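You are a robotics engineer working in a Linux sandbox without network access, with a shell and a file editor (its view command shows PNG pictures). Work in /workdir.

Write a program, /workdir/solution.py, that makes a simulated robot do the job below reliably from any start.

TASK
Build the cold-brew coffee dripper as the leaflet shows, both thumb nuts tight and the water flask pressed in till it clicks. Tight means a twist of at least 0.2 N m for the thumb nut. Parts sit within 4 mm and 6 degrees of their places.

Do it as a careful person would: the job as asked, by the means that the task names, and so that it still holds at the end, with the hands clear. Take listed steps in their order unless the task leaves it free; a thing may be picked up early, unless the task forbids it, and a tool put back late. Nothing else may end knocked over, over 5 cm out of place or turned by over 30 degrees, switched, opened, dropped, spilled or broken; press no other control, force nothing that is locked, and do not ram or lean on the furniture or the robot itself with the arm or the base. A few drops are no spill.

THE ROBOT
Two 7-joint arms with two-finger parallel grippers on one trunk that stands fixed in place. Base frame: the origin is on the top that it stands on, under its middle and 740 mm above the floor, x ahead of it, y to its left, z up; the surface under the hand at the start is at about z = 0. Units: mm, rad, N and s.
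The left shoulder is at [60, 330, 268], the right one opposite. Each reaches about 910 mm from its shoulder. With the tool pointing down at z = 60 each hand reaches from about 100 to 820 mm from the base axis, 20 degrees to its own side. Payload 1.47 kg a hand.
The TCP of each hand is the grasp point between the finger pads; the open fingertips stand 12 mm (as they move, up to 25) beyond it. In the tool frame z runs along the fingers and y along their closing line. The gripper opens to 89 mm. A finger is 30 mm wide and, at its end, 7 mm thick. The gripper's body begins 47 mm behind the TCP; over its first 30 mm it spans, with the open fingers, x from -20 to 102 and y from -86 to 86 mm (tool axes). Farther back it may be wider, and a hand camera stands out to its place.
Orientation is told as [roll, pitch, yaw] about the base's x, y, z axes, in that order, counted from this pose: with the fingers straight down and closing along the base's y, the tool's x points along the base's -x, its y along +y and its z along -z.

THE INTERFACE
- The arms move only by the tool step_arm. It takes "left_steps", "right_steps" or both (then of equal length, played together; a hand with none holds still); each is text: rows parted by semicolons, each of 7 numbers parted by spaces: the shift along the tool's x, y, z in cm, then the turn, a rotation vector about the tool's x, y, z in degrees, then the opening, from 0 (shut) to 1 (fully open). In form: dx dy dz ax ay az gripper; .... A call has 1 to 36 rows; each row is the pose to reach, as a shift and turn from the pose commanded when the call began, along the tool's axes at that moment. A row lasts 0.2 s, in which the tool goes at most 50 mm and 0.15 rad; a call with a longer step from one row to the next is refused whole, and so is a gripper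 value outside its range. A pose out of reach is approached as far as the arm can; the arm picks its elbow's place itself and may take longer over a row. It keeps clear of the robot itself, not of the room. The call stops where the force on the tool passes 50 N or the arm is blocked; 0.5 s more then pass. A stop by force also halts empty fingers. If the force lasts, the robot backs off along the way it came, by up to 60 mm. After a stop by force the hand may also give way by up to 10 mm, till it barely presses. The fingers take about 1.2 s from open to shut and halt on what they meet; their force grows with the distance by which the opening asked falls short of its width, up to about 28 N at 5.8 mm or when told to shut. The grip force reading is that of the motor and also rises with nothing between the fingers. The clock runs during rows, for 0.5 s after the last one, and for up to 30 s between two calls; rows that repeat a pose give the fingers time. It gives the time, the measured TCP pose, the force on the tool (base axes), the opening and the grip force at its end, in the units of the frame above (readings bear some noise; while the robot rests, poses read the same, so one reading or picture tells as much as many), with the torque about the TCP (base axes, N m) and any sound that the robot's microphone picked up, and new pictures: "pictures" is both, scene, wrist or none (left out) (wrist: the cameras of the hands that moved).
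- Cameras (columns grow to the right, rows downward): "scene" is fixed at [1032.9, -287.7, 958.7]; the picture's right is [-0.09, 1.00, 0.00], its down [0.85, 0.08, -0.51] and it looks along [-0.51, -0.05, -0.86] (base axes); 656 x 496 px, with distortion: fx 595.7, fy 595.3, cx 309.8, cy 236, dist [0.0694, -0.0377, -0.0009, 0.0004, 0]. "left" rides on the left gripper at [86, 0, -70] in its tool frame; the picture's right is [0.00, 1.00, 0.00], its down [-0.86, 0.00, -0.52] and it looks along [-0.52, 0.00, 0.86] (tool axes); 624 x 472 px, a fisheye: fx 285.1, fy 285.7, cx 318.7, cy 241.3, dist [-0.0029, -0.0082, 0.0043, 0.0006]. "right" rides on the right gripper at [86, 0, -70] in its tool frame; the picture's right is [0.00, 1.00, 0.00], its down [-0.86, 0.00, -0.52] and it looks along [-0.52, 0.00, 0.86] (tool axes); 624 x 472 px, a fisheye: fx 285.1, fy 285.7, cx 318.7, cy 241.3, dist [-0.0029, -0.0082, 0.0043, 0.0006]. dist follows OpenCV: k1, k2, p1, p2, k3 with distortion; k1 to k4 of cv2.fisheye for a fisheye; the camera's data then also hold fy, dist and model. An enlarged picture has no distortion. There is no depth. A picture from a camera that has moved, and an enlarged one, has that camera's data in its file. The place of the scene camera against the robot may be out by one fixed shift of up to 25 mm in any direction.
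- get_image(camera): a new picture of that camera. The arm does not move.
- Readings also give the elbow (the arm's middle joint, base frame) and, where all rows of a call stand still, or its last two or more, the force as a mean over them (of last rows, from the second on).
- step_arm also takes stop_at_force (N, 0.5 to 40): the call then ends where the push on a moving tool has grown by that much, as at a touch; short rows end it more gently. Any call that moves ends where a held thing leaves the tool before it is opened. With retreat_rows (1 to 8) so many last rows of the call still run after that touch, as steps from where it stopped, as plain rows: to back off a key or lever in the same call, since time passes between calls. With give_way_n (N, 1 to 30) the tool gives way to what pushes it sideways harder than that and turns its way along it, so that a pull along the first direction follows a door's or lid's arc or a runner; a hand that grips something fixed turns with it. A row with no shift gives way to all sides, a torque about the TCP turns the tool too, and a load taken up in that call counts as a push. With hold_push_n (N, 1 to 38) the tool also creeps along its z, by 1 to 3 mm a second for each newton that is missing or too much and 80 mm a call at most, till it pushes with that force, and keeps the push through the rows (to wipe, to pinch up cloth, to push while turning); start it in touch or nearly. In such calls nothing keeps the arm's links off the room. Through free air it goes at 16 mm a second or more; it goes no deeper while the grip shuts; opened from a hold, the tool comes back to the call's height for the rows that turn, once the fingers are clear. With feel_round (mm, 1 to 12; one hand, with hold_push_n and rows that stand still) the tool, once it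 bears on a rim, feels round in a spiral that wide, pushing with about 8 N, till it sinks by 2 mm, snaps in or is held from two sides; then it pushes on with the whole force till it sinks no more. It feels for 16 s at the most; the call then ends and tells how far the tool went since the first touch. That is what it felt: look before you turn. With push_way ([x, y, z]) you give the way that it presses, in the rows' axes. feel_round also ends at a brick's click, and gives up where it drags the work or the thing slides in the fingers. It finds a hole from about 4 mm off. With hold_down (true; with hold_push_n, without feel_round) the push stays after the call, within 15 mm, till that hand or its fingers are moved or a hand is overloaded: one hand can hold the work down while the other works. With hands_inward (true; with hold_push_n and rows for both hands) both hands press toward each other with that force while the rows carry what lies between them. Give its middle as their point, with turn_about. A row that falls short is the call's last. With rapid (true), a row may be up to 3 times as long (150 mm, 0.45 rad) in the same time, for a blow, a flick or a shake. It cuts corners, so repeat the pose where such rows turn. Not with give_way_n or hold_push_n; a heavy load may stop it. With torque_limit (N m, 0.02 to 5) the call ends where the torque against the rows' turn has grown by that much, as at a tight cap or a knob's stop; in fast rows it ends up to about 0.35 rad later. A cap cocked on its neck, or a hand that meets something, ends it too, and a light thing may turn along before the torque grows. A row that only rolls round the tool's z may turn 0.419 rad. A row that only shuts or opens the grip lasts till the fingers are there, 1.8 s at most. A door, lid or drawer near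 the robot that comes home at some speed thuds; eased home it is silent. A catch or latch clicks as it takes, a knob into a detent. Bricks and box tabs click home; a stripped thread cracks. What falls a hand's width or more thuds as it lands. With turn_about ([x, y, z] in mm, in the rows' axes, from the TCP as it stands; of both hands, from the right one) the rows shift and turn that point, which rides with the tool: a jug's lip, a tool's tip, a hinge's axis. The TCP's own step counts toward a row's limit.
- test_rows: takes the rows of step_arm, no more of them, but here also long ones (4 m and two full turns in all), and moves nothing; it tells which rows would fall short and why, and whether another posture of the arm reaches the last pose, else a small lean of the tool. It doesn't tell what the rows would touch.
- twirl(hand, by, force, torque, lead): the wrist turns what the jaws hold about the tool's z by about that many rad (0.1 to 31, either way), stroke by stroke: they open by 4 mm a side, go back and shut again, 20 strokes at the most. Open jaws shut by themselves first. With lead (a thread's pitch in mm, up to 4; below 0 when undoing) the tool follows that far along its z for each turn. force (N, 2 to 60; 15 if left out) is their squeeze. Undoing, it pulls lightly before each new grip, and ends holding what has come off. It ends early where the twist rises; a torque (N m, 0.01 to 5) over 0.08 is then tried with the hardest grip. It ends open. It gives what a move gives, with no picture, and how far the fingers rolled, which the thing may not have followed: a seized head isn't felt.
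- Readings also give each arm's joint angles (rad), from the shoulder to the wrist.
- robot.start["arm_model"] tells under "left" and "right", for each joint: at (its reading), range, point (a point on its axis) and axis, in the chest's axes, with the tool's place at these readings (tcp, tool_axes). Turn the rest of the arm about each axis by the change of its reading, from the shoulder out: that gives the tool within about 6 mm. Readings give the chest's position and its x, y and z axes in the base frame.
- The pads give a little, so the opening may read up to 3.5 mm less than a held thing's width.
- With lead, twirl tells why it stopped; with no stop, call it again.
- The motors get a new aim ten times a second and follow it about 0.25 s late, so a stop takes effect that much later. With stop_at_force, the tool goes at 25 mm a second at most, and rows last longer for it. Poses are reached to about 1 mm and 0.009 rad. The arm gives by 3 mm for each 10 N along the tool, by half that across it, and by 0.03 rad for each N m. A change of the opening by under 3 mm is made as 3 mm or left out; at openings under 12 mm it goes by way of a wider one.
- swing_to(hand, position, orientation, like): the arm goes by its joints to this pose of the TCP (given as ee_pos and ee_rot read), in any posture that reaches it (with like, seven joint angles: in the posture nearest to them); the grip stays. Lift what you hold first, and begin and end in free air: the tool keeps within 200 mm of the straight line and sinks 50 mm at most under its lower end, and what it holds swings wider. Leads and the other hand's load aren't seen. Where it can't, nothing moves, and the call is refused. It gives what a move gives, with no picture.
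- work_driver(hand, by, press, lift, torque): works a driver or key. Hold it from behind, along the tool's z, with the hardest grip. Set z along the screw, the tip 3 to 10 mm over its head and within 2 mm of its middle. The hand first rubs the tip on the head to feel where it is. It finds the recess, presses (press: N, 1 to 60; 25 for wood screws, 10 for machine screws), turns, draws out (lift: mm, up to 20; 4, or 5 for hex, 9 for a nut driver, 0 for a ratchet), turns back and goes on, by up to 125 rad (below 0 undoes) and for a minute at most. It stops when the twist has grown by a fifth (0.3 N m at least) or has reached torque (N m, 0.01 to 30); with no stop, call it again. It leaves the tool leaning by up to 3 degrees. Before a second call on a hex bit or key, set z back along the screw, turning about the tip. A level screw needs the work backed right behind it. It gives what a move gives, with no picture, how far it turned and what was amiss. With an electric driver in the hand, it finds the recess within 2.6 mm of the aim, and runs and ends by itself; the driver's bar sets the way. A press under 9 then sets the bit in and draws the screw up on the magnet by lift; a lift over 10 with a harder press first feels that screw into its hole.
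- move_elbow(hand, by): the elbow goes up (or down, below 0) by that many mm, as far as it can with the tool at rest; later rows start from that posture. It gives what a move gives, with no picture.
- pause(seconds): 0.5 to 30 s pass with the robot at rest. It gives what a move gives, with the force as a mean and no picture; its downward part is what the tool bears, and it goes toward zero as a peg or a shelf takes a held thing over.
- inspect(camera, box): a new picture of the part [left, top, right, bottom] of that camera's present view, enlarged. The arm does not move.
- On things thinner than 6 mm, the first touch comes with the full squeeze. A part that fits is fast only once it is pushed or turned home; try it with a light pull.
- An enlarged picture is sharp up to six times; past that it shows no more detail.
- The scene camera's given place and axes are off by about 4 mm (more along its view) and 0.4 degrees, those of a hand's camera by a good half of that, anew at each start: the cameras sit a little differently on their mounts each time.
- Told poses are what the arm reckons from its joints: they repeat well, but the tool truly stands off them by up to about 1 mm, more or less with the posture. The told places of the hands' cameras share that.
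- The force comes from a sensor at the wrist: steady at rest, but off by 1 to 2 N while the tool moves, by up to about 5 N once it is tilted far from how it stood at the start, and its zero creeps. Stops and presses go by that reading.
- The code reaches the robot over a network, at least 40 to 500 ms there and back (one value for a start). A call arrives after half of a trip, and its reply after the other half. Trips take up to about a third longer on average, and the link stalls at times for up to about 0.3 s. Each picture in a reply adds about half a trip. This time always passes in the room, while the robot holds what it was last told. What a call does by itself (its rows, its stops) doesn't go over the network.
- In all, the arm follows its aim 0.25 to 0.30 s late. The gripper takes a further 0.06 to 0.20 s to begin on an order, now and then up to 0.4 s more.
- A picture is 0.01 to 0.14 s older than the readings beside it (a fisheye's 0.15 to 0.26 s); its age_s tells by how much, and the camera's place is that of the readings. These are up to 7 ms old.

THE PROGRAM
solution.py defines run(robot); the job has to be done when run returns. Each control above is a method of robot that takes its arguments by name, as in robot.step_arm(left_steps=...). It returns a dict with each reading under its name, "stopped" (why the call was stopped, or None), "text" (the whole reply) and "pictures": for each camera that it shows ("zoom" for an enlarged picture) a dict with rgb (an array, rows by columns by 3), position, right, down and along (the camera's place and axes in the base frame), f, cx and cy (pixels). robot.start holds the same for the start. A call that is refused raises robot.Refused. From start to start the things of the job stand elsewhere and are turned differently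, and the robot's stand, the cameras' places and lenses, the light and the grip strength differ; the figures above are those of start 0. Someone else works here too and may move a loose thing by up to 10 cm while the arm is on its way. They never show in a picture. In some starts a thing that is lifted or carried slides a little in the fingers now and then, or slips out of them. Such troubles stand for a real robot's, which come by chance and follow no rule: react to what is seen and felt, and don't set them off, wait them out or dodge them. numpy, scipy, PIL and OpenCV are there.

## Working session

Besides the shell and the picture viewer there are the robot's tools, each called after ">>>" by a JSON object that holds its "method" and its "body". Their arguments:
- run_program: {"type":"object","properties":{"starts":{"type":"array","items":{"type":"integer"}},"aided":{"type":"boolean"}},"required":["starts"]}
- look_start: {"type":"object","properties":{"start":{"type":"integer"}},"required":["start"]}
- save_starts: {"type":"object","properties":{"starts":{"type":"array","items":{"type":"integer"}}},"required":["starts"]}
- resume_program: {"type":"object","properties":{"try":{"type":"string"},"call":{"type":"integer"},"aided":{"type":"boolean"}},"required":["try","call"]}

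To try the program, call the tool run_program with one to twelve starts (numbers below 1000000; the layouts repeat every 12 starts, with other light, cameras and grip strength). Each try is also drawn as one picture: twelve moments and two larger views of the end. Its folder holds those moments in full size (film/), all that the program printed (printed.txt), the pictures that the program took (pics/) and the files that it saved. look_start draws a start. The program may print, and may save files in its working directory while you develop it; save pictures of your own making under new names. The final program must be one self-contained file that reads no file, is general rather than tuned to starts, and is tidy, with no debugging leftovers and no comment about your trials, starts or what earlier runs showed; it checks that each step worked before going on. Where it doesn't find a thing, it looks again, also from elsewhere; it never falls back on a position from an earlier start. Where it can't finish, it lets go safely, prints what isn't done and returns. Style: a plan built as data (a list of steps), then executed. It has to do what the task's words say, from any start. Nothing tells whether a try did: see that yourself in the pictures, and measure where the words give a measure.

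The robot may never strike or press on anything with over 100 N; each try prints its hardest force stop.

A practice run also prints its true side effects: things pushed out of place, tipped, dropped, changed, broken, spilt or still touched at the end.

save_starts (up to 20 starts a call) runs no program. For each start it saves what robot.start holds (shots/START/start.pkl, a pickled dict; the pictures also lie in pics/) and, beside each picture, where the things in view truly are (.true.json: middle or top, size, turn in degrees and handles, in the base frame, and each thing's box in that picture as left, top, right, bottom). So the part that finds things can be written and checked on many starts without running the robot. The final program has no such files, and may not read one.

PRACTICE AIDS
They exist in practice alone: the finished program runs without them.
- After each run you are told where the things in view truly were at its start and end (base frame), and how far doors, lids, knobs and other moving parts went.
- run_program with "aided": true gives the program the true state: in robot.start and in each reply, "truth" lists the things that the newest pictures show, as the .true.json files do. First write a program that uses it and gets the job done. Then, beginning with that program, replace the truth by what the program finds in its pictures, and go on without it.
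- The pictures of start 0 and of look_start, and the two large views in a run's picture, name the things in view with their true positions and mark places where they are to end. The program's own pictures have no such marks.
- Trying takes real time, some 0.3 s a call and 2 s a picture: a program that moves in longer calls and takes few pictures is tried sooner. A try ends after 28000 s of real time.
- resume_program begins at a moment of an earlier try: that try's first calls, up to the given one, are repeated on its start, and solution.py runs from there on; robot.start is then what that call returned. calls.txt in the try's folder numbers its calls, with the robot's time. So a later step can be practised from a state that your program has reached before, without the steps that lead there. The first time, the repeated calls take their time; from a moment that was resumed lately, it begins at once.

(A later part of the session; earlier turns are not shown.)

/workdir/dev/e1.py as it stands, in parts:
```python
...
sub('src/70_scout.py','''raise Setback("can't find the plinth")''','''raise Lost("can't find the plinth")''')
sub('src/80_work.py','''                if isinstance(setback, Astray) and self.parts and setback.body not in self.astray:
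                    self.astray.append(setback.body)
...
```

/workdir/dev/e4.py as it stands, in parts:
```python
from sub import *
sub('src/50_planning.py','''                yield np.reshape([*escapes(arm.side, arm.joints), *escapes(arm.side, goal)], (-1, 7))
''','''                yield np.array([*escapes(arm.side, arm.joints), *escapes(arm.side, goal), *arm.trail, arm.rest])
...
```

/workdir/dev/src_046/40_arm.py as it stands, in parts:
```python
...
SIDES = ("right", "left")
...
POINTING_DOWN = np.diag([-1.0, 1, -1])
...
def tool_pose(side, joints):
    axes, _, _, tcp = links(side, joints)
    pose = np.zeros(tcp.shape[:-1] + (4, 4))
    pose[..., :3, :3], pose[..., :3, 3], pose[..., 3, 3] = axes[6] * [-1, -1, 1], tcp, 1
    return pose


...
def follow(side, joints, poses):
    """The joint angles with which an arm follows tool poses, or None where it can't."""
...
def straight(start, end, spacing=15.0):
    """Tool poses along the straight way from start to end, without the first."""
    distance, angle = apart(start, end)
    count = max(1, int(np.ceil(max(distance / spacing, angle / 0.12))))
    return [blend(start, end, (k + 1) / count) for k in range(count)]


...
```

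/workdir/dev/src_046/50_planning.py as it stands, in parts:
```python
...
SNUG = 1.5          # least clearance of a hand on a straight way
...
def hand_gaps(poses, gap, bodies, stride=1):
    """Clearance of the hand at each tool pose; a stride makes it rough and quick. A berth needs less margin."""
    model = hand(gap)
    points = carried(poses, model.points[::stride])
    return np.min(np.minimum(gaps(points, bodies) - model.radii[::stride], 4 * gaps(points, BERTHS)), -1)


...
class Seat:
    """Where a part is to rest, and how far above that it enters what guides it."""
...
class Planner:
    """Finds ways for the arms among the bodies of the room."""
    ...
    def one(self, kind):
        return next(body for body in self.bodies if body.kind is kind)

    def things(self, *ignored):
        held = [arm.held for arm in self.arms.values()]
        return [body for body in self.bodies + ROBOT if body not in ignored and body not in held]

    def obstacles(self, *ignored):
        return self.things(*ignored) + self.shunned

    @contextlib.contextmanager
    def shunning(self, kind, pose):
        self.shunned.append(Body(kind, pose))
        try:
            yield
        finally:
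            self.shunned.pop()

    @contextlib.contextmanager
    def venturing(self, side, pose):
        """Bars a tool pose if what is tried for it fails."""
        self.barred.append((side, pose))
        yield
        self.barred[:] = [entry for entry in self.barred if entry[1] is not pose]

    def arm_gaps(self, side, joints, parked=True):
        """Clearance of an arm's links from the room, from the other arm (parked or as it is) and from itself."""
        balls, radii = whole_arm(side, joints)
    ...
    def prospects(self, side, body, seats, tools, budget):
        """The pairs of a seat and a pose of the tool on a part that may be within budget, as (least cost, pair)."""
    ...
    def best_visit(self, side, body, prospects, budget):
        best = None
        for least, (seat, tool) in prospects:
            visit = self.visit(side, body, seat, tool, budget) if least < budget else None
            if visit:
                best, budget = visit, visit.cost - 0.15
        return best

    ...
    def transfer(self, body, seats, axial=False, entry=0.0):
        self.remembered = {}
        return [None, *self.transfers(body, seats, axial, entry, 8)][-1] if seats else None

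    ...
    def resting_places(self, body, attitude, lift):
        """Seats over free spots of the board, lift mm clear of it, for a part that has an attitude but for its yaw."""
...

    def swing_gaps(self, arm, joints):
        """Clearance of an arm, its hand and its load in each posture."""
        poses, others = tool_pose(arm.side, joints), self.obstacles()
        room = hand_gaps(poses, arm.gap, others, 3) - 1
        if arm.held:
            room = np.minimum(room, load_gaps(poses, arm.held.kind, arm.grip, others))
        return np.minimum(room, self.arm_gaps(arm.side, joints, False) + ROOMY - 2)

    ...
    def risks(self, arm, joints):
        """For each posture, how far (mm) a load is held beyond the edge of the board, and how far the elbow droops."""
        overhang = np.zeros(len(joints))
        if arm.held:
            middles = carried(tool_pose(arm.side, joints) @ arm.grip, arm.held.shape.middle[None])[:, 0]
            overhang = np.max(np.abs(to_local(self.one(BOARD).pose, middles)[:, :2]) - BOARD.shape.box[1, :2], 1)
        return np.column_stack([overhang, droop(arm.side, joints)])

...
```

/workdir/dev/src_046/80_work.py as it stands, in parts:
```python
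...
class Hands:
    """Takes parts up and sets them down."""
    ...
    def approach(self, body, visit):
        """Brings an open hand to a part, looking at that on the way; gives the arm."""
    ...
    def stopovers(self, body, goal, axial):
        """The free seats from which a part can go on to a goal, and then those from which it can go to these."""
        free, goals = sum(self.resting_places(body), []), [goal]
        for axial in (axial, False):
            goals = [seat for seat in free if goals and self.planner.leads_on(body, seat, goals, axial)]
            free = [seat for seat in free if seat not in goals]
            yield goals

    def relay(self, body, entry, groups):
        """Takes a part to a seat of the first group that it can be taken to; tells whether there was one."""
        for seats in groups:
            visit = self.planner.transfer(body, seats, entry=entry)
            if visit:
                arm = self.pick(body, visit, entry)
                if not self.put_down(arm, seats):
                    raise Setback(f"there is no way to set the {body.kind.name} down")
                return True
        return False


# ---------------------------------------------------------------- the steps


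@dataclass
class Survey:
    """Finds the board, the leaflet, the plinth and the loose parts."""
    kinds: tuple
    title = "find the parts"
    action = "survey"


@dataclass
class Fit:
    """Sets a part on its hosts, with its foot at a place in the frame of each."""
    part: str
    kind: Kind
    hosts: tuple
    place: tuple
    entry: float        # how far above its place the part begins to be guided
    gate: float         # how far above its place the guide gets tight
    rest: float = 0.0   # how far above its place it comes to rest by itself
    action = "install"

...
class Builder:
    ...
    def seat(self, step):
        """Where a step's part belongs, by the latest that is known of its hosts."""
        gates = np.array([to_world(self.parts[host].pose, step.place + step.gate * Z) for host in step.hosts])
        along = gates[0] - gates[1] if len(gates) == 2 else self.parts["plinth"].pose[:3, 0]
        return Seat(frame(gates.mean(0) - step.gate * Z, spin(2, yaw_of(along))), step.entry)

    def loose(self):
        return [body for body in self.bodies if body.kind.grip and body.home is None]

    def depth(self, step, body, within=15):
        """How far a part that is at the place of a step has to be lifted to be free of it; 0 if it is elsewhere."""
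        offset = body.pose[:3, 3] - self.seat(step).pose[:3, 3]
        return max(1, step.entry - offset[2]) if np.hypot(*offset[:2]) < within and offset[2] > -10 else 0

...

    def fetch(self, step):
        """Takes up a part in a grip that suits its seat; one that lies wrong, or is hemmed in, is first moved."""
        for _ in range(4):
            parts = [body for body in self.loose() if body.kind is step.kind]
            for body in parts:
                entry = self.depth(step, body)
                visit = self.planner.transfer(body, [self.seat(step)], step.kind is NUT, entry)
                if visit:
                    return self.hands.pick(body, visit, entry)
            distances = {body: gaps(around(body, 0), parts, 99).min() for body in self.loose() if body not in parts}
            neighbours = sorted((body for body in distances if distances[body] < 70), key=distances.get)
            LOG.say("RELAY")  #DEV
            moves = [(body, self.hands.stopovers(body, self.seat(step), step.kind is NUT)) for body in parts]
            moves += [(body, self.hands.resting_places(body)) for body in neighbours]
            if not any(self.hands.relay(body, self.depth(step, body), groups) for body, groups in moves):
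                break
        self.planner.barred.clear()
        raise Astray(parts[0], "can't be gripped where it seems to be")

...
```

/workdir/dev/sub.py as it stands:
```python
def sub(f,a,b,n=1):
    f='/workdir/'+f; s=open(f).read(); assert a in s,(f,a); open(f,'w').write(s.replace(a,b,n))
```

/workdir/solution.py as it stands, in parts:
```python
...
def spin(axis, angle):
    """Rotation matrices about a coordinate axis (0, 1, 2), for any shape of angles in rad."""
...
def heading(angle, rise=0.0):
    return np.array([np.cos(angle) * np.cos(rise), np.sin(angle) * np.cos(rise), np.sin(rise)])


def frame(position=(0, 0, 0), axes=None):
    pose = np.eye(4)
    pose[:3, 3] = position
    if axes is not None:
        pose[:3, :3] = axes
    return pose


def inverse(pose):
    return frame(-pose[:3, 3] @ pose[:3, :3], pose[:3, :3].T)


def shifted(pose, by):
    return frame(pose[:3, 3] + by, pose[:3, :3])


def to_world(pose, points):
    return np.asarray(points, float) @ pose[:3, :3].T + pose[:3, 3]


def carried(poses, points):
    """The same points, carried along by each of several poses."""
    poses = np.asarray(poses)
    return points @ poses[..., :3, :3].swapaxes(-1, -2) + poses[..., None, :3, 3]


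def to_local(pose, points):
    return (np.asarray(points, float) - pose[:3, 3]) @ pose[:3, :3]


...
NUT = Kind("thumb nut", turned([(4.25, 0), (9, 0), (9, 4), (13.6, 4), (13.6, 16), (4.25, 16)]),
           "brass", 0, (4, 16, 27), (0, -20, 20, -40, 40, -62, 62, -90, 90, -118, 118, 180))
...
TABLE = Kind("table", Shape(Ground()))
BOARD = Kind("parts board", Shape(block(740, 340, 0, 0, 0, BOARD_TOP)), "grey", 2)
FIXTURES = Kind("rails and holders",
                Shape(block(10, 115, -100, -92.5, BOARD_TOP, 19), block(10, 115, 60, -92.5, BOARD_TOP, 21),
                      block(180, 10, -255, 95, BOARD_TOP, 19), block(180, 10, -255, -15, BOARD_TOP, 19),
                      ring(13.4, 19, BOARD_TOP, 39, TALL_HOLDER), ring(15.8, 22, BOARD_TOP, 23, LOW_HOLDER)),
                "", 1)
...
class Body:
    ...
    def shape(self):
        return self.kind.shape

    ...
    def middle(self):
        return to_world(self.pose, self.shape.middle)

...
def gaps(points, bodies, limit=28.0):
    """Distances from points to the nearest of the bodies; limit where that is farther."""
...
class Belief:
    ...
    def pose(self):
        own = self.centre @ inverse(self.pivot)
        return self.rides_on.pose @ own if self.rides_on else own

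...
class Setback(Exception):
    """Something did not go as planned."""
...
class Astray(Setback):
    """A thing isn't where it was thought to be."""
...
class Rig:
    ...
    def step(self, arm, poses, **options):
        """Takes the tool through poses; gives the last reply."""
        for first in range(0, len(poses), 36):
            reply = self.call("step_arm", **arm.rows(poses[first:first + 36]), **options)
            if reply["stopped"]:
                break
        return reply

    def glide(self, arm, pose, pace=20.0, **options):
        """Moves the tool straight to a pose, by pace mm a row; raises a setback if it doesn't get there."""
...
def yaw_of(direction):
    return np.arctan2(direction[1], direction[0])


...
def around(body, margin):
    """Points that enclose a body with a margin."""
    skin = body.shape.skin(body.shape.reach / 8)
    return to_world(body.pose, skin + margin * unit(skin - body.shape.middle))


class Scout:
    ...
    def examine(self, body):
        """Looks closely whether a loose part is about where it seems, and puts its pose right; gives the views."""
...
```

View /workdir/runs/048_start191/film.png

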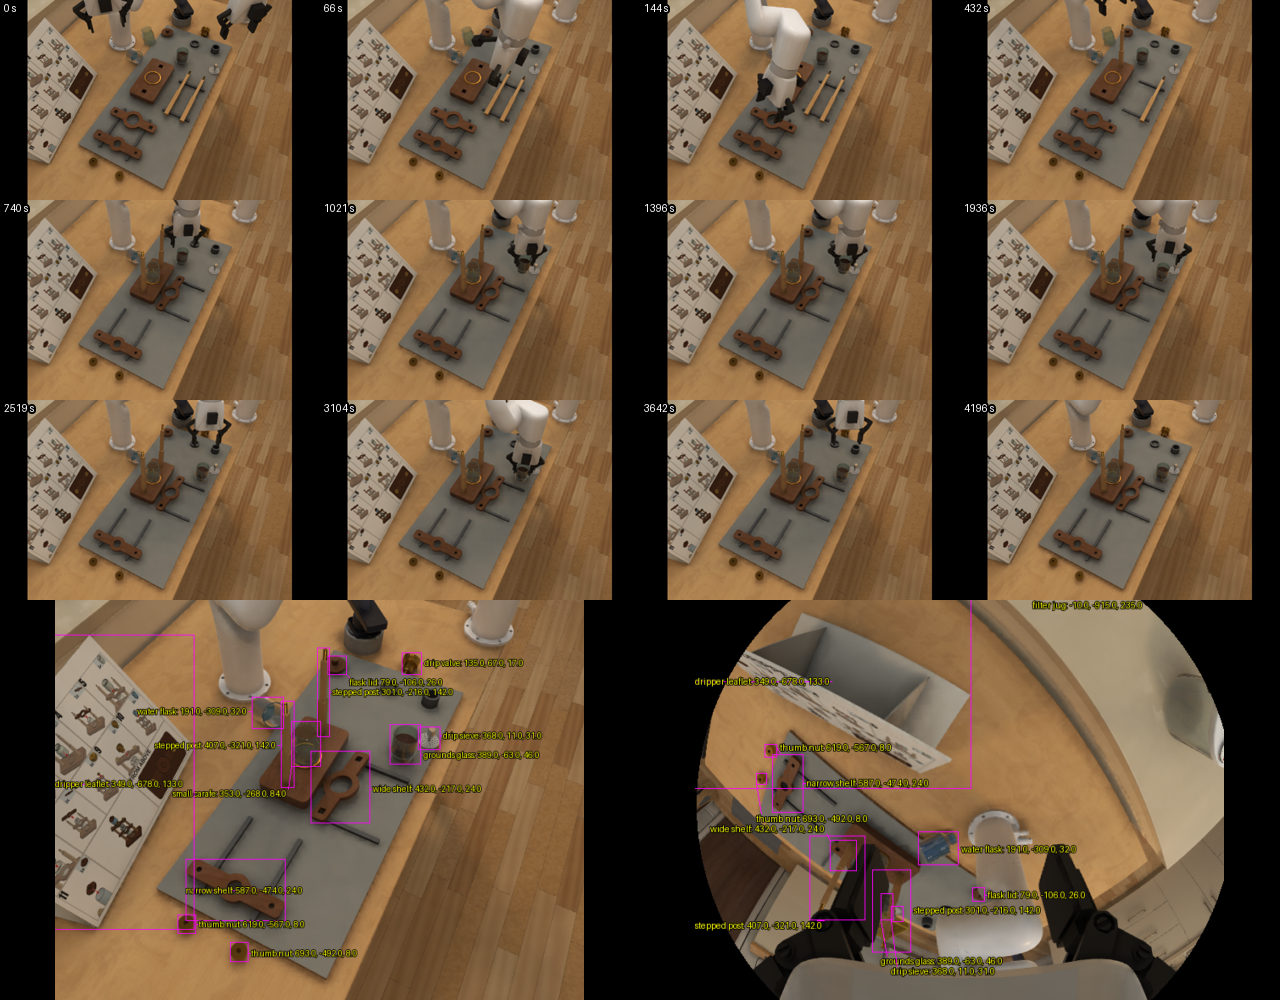

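```bash
cd /workdir
cd dev; python3 - <<'EOF'
from sub import *
sub('src/50_planning.py','''    @contextlib.contextmanager
    def venturing(self, side, pose):''','''    @contextlib.contextmanager
    def ignoring(self, bodies):
        everything, self.bodies[:] = list(self.bodies), [body for body in self.bodies if body not in bodies]
        try:
            yield
        finally:
            self.bodies[:] = everything

    @contextlib.contextmanager
    def venturing(self, side, pose):''')
sub('src/50_planning.py','''    def swing_gaps(self, arm, joints):''','''    def overhang(self, points):
        """How far points lie beyond the edge of the board."""
        return np.max(np.abs(to_local(self.one(BOARD).pose, points)[..., :2]) - BOARD.shape.box[1, :2], -1)

    def slides(self, body):
        """The level shifts that take a part into more room, and not off the board, the best first."""
        skin, things = to_world(body.pose, body.shape.skin(9)) + 2 * Z, self.things(body)
        standing = [other for other in things if other.kind not in (BOARD, TABLE, FIXTURES)]
        rooms = []
        for bearing, length in itertools.product(np.radians(range(0, 360, 15)), (30, 60)):
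            shift = length * heading(bearing)
            room = gaps(skin + np.linspace(0, shift, 7)[:, None], things).min(1)
            if room.min() > min(0, room[0]) - 1 and self.overhang(body.middle + shift) < max(
                    -20, self.overhang(body.middle)):
                rooms.append((gaps(skin + shift, standing, 99).min(), shift))
        least = gaps(skin, standing, 99).min() + 10
        return [shift for room, shift in sorted(rooms, key=merit_of, reverse=True) if room > least]

    def dragging(self, body):
        """A visit of the fingertips to just over a part, and the shift by which they can draw it clear; or None.

        On a shelf they stand either side of its hole; on other parts they are shut.
        """
        gap, yaws = (66.0, (-90, 90)) if body.kind.folds == 2 else (0.0, range(0, 360, 15))
        tools = []
        for yaw in np.radians(yaws) + yaw_of(body.pose[:3, 0]):
            poses = np.array([frame(body.middle + Z * rise, spin(2, yaw) @ POINTING_DOWN) for rise in range(150)])
            tools.append(inverse(body.pose) @ poses[np.argmax(hand_gaps(poses, gap, [body]) > 6)])
        for side in SIDES:
            visit = self.best_visit(side, body, self.prospects(side, body, [Seat(body.pose, 40)], tools, 9), 9)
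            for shift in self.slides(body) if visit else ():
                poses = np.array([shifted(visit.pose, way) for way in (0 * Z, shift / 2, shift, shift + 60 * Z)])
                joints = follow(side, visit.back_joints, poses)
                if (joints is not None and self.arm_gaps(side, joints).min() > 0
                        and hand_gaps(poses, gap, self.obstacles(body)).min() > SNUG):
                    visit.opening = gap
                    return visit, shift
        return None

    def swing_gaps(self, arm, joints):''')
sub('src/50_planning.py','''            middles = carried(tool_pose(arm.side, joints) @ arm.grip, arm.held.shape.middle[None])[:, 0]
            overhang = np.max(np.abs(to_local(self.one(BOARD).pose, middles)[:, :2]) - BOARD.shape.box[1, :2], 1)
''','''            overhang = self.overhang(carried(tool_pose(arm.side, joints) @ arm.grip, arm.held.shape.middle[None])[:, 0])
''')
sub('src/80_work.py','''                    raise Setback(f"there is no way to set the {body.kind.name} down")
                return True
        return False
''','''                    raise Setback(f"there is no way to set the {body.kind.name} down")
                return True
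        return False

    def hindrances(self, body, entry, others):
        """Those of some other parts that stand near a part, the nearest first, if it can be taken up but for them."""
        distances = {other: gaps(around(other, 0), [body], 99).min() for other in others}
        near = sorted((other for other in others if distances[other] < 70), key=distances.get)
        seats = sum(self.resting_places(body), [])
        with self.planner.ignoring(near):
            return near if near and self.planner.transfer(body, seats, entry=entry) else []

    def draw_clear(self, body):
        """Draws a part that is hemmed in into the open, the fingertips pressed on it; tells whether there was a way."""
        way = self.planner.dragging(body)
        if not way:
            return False
        arm, shift = self.approach(body, way[0]), way[1]
        start = arm.pose
        if self.rig.step(arm, [shifted(start, -k * Z) for k in range(1, 15)], stop_at_force=3)["stopped"]:
            self.rig.step(arm, straight(arm.pose, shifted(arm.pose, shift), 4), hold_push_n=5)
        body.pose = shifted(body.pose, (arm.pose - start)[:3, 3] * [1, 1, 0])
        self.rig.glide(arm, shifted(arm.pose, 60 * Z), 10, stop_at_force=8)
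        if not self.scout.examine(body):
            raise Astray(body, "didn't come along under the fingertips")
        return True
''')
sub('src/80_work.py','''        """Takes up a part in a grip that suits its seat; one that lies wrong, or is hemmed in, is first moved."""
        for _ in range(4):
''','''        """Takes up a part in a grip that suits its seat."""
        for _ in range(4):
''')
sub('src/80_work.py','''            distances = {body: gaps(around(body, 0), parts, 99).min() for body in self.loose() if body not in parts}
            neighbours = sorted((body for body in distances if distances[body] < 70), key=distances.get)
            LOG.say("RELAY")  #DEV
            moves = [(body, self.hands.stopovers(body, self.seat(step), step.kind is NUT)) for body in parts]
            moves += [(body, self.hands.resting_places(body)) for body in neighbours]
            if not any(self.hands.relay(body, self.depth(step, body), groups) for body, groups in moves):
                break
''','''            LOG.say("RELAY")  #DEV
            if not any(self.remedies(step, parts)):
                break
''')
sub('src/80_work.py','''    def fetch(self, step):''','''    def remedies(self, step, parts):
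        """Tries one means after another to get at parts that lie wrong or are hemmed in; yields whether each served."""
        hands, others = self.hands, [body for body in self.loose() if body not in parts]
        for body in parts:
            yield hands.relay(body, self.depth(step, body), hands.stopovers(body, self.seat(step), step.kind is NUT))
        for body in parts:
            for other in hands.hindrances(body, self.depth(step, body), others):
                yield hands.relay(other, self.depth(step, other), hands.resting_places(other))
        for body in parts:
            yield not self.depth(step, body) and hands.draw_clear(body)

    def fetch(self, step):''')
EOF
cd ..; grep -n -A22 "^def hand(" src/40_arm.py | head -50; grep -n -A8 "^def fingertip\|^def follow" src/40_arm.py; cat build.sh; grep -l "resume\|robot.start\[.pictures.\] *=" dev/*.py | head
```

```text
171:def hand(gap):
172-    return hand_at(round(min(max(gap, 0), FULL_GAP)))
173-
174-
84:def follow(side, joints, poses):
85-    """The joint angles with which an arm follows tool poses, or None where it can't."""
86-    path = []
87-    for pose in poses:
88-        before = joints
89-        for _ in range(8):
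90-            axes, elbow, wrist, tcp = links(side, joints)
91-            miss = np.concatenate([(pose[:3, 3] - tcp) / 300, turn_vector(pose[:3, :3] @ (axes[6] * [-1, -1, 1]).T)])
92-            if np.linalg.norm(miss) < 1e-3:
--
132:def fingertip(gap):
133-    """How far the fingertips stand beyond the TCP; they swing on links of 55 mm."""
134-    return np.sqrt(55 ** 2 - ((gap - 18) / 2) ** 2) - 30
135-
136-
137-class Hand:
138-    """The gripper at one opening, in the tool frame."""
139-
140-    def __init__(self, gap):
#!/bin/sh
# build.sh [extra files appended]
cd /workdir; cat src/*.py "$@" > solution.py; python3 -c "import ast;ast.parse(open('solution.py').read())" && wc -l solution.py
```

```bash
cd /workdir; ls; ls dev | head -100; diff -r dev/src_046 src
```

```text
build.sh
dev
final.sh
lg
pics
runs
shots
solution.py
src
start0
tt.py
base.py
cal0r.pkl
cal7.pkl
col.pkl
col.py
e1.py
e2.py
e3.py
e4.py
e5.py
e6.py
e7.py
e8.py
e9.py
fake.py
final_038.py
final_046.py
fv.py
grid.py
keep.pkl
kin.py
leaf.py
lib0.py
log.py
m1.py
m2.py
m3.py
m4.py
m5.py
m6.py
meas.py
mkref.py
mont.py
only_survey.py
p1.py
probe1.py
probe_rd.py
probe_swing.py
probe_swing2.py
probe_swing3.py
probe_text.py
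probe_tw.py
probe_world.py
quick.py
rec.pkl
ref.pkl
ref.py
refdata.py
solution_026.py
solution_029.py
solution_030.py
solution_031.py
solution_033.py
solution_037.py
solution_043.py
solution_044.py
src_033
src_043
src_046
st1.py
st2.py
st3.py
st4.py
stuck.pkl
sub.py
survey0.py
sv.py
t1.py
t10.py
t11.py
t12.py
t13.py
t14.py
t15.py
t15b.sh
t16.py
t17.py
t18.py
t19.py
t2.py
t20.py
t21.py
t22.py
t23.py
t24.py
t25.py
t26.py
t27.py
t28.py
t29.py
t3.py
t4.py
t40.py
t41.py
t42.py
t43.py
t44.py
t45.py
t46.py
t47.py
diff -r dev/src_046/50_planning.py src/50_planning.py
127a128,135
>     def ignoring(self, bodies):
>         everything, self.bodies[:] = list(self.bodies), [body for body in self.bodies if body not in bodies]
>         try:
>             yield
>         finally:
>             self.bodies[:] = everything
> 
>     @contextlib.contextmanager
287a296,334
>     def overhang(self, points):
>         """How far points lie beyond the edge of the board."""
>         return np.max(np.abs(to_local(self.one(BOARD).pose, points)[..., :2]) - BOARD.shape.box[1, :2], -1)
> 
>     def slides(self, body):
>         """The level shifts that take a part into more room, and not off the board, the best first."""
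>         skin, things = to_world(body.pose, body.shape.skin(9)) + 2 * Z, self.things(body)
>         standing = [other for other in things if other.kind not in (BOARD, TABLE, FIXTURES)]
>         rooms = []
>         for bearing, length in itertools.product(np.radians(range(0, 360, 15)), (30, 60)):
>             shift = length * heading(bearing)
>             room = gaps(skin + np.linspace(0, shift, 7)[:, None], things).min(1)
>             if room.min() > min(0, room[0]) - 1 and self.overhang(body.middle + shift) < max(
>                     -20, self.overhang(body.middle)):
>                 rooms.append((gaps(skin + shift, standing, 99).min(), shift))
>         least = gaps(skin, standing, 99).min() + 10
>         return [shift for room, shift in sorted(rooms, key=merit_of, reverse=True) if room > least]
> 
>     def dragging(self, body):
>         """A visit of the fingertips to just over a part, and the shift by which they can draw it clear; or None.
> 
>         On a shelf they stand either side of its hole; on other parts they are shut.
>         """
>         gap, yaws = (66.0, (-90, 90)) if body.kind.folds == 2 else (0.0, range(0, 360, 15))
>         tools = []
>         for yaw in np.radians(yaws) + yaw_of(body.pose[:3, 0]):
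>             poses = np.array([frame(body.middle + Z * rise, spin(2, yaw) @ POINTING_DOWN) for rise in range(150)])
>             tools.append(inverse(body.pose) @ poses[np.argmax(hand_gaps(poses, gap, [body]) > 6)])
>         for side in SIDES:
>             visit = self.best_visit(side, body, self.prospects(side, body, [Seat(body.pose, 40)], tools, 9), 9)
>             for shift in self.slides(body) if visit else ():
>                 poses = np.array([shifted(visit.pose, way) for way in (0 * Z, shift / 2, shift, shift + 60 * Z)])
>                 joints = follow(side, visit.back_joints, poses)
>                 if (joints is not None and self.arm_gaps(side, joints).min() > 0
>                         and hand_gaps(poses, gap, self.obstacles(body)).min() > SNUG):
>                     visit.opening = gap
>                     return visit, shift
>         return None
> 
316,317c363
<             middles = carried(tool_pose(arm.side, joints) @ arm.grip, arm.held.shape.middle[None])[:, 0]
<             overhang = np.max(np.abs(to_local(self.one(BOARD).pose, middles)[:, :2]) - BOARD.shape.box[1, :2], 1)
---
>             overhang = self.overhang(carried(tool_pose(arm.side, joints) @ arm.grip, arm.held.shape.middle[None])[:, 0])
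diff -r dev/src_046/80_work.py src/80_work.py
150a151,173
>     def hindrances(self, body, entry, others):
>         """Those of some other parts that stand near a part, the nearest first, if it can be taken up but for them."""
>         distances = {other: gaps(around(other, 0), [body], 99).min() for other in others}
>         near = sorted((other for other in others if distances[other] < 70), key=distances.get)
>         seats = sum(self.resting_places(body), [])
>         with self.planner.ignoring(near):
>             return near if near and self.planner.transfer(body, seats, entry=entry) else []
> 
>     def draw_clear(self, body):
>         """Draws a part that is hemmed in into the open, the fingertips pressed on it; tells whether there was a way."""
>         way = self.planner.dragging(body)
>         if not way:
>             return False
>         arm, shift = self.approach(body, way[0]), way[1]
>         start = arm.pose
>         if self.rig.step(arm, [shifted(start, -k * Z) for k in range(1, 15)], stop_at_force=3)["stopped"]:
>             self.rig.step(arm, straight(arm.pose, shifted(arm.pose, shift), 4), hold_push_n=5)
>         body.pose = shifted(body.pose, (arm.pose - start)[:3, 3] * [1, 1, 0])
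>         self.rig.glide(arm, shifted(arm.pose, 60 * Z), 10, stop_at_force=8)
>         if not self.scout.examine(body):
>             raise Astray(body, "didn't come along under the fingertips")
>         return True
> 
305a329,339
>     def remedies(self, step, parts):
>         """Tries one means after another to get at parts that lie wrong or are hemmed in; yields whether each served."""
>         hands, others = self.hands, [body for body in self.loose() if body not in parts]
>         for body in parts:
>             yield hands.relay(body, self.depth(step, body), hands.stopovers(body, self.seat(step), step.kind is NUT))
>         for body in parts:
>             for other in hands.hindrances(body, self.depth(step, body), others):
>                 yield hands.relay(other, self.depth(step, other), hands.resting_places(other))
>         for body in parts:
>             yield not self.depth(step, body) and hands.draw_clear(body)
> 
307c341
<         """Takes up a part in a grip that suits its seat; one that lies wrong, or is hemmed in, is first moved."""
---
>         """Takes up a part in a grip that suits its seat."""
315,316d348
<             distances = {body: gaps(around(body, 0), parts, 99).min() for body in self.loose() if body not in parts}
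<             neighbours = sorted((body for body in distances if distances[body] < 70), key=distances.get)
318,320c350
<             moves = [(body, self.hands.stopovers(body, self.seat(step), step.kind is NUT)) for body in parts]
<             moves += [(body, self.hands.resting_places(body)) for body in neighbours]
<             if not any(self.hands.relay(body, self.depth(step, body), groups) for body, groups in moves):
---
>             if not any(self.remedies(step, parts)):
```

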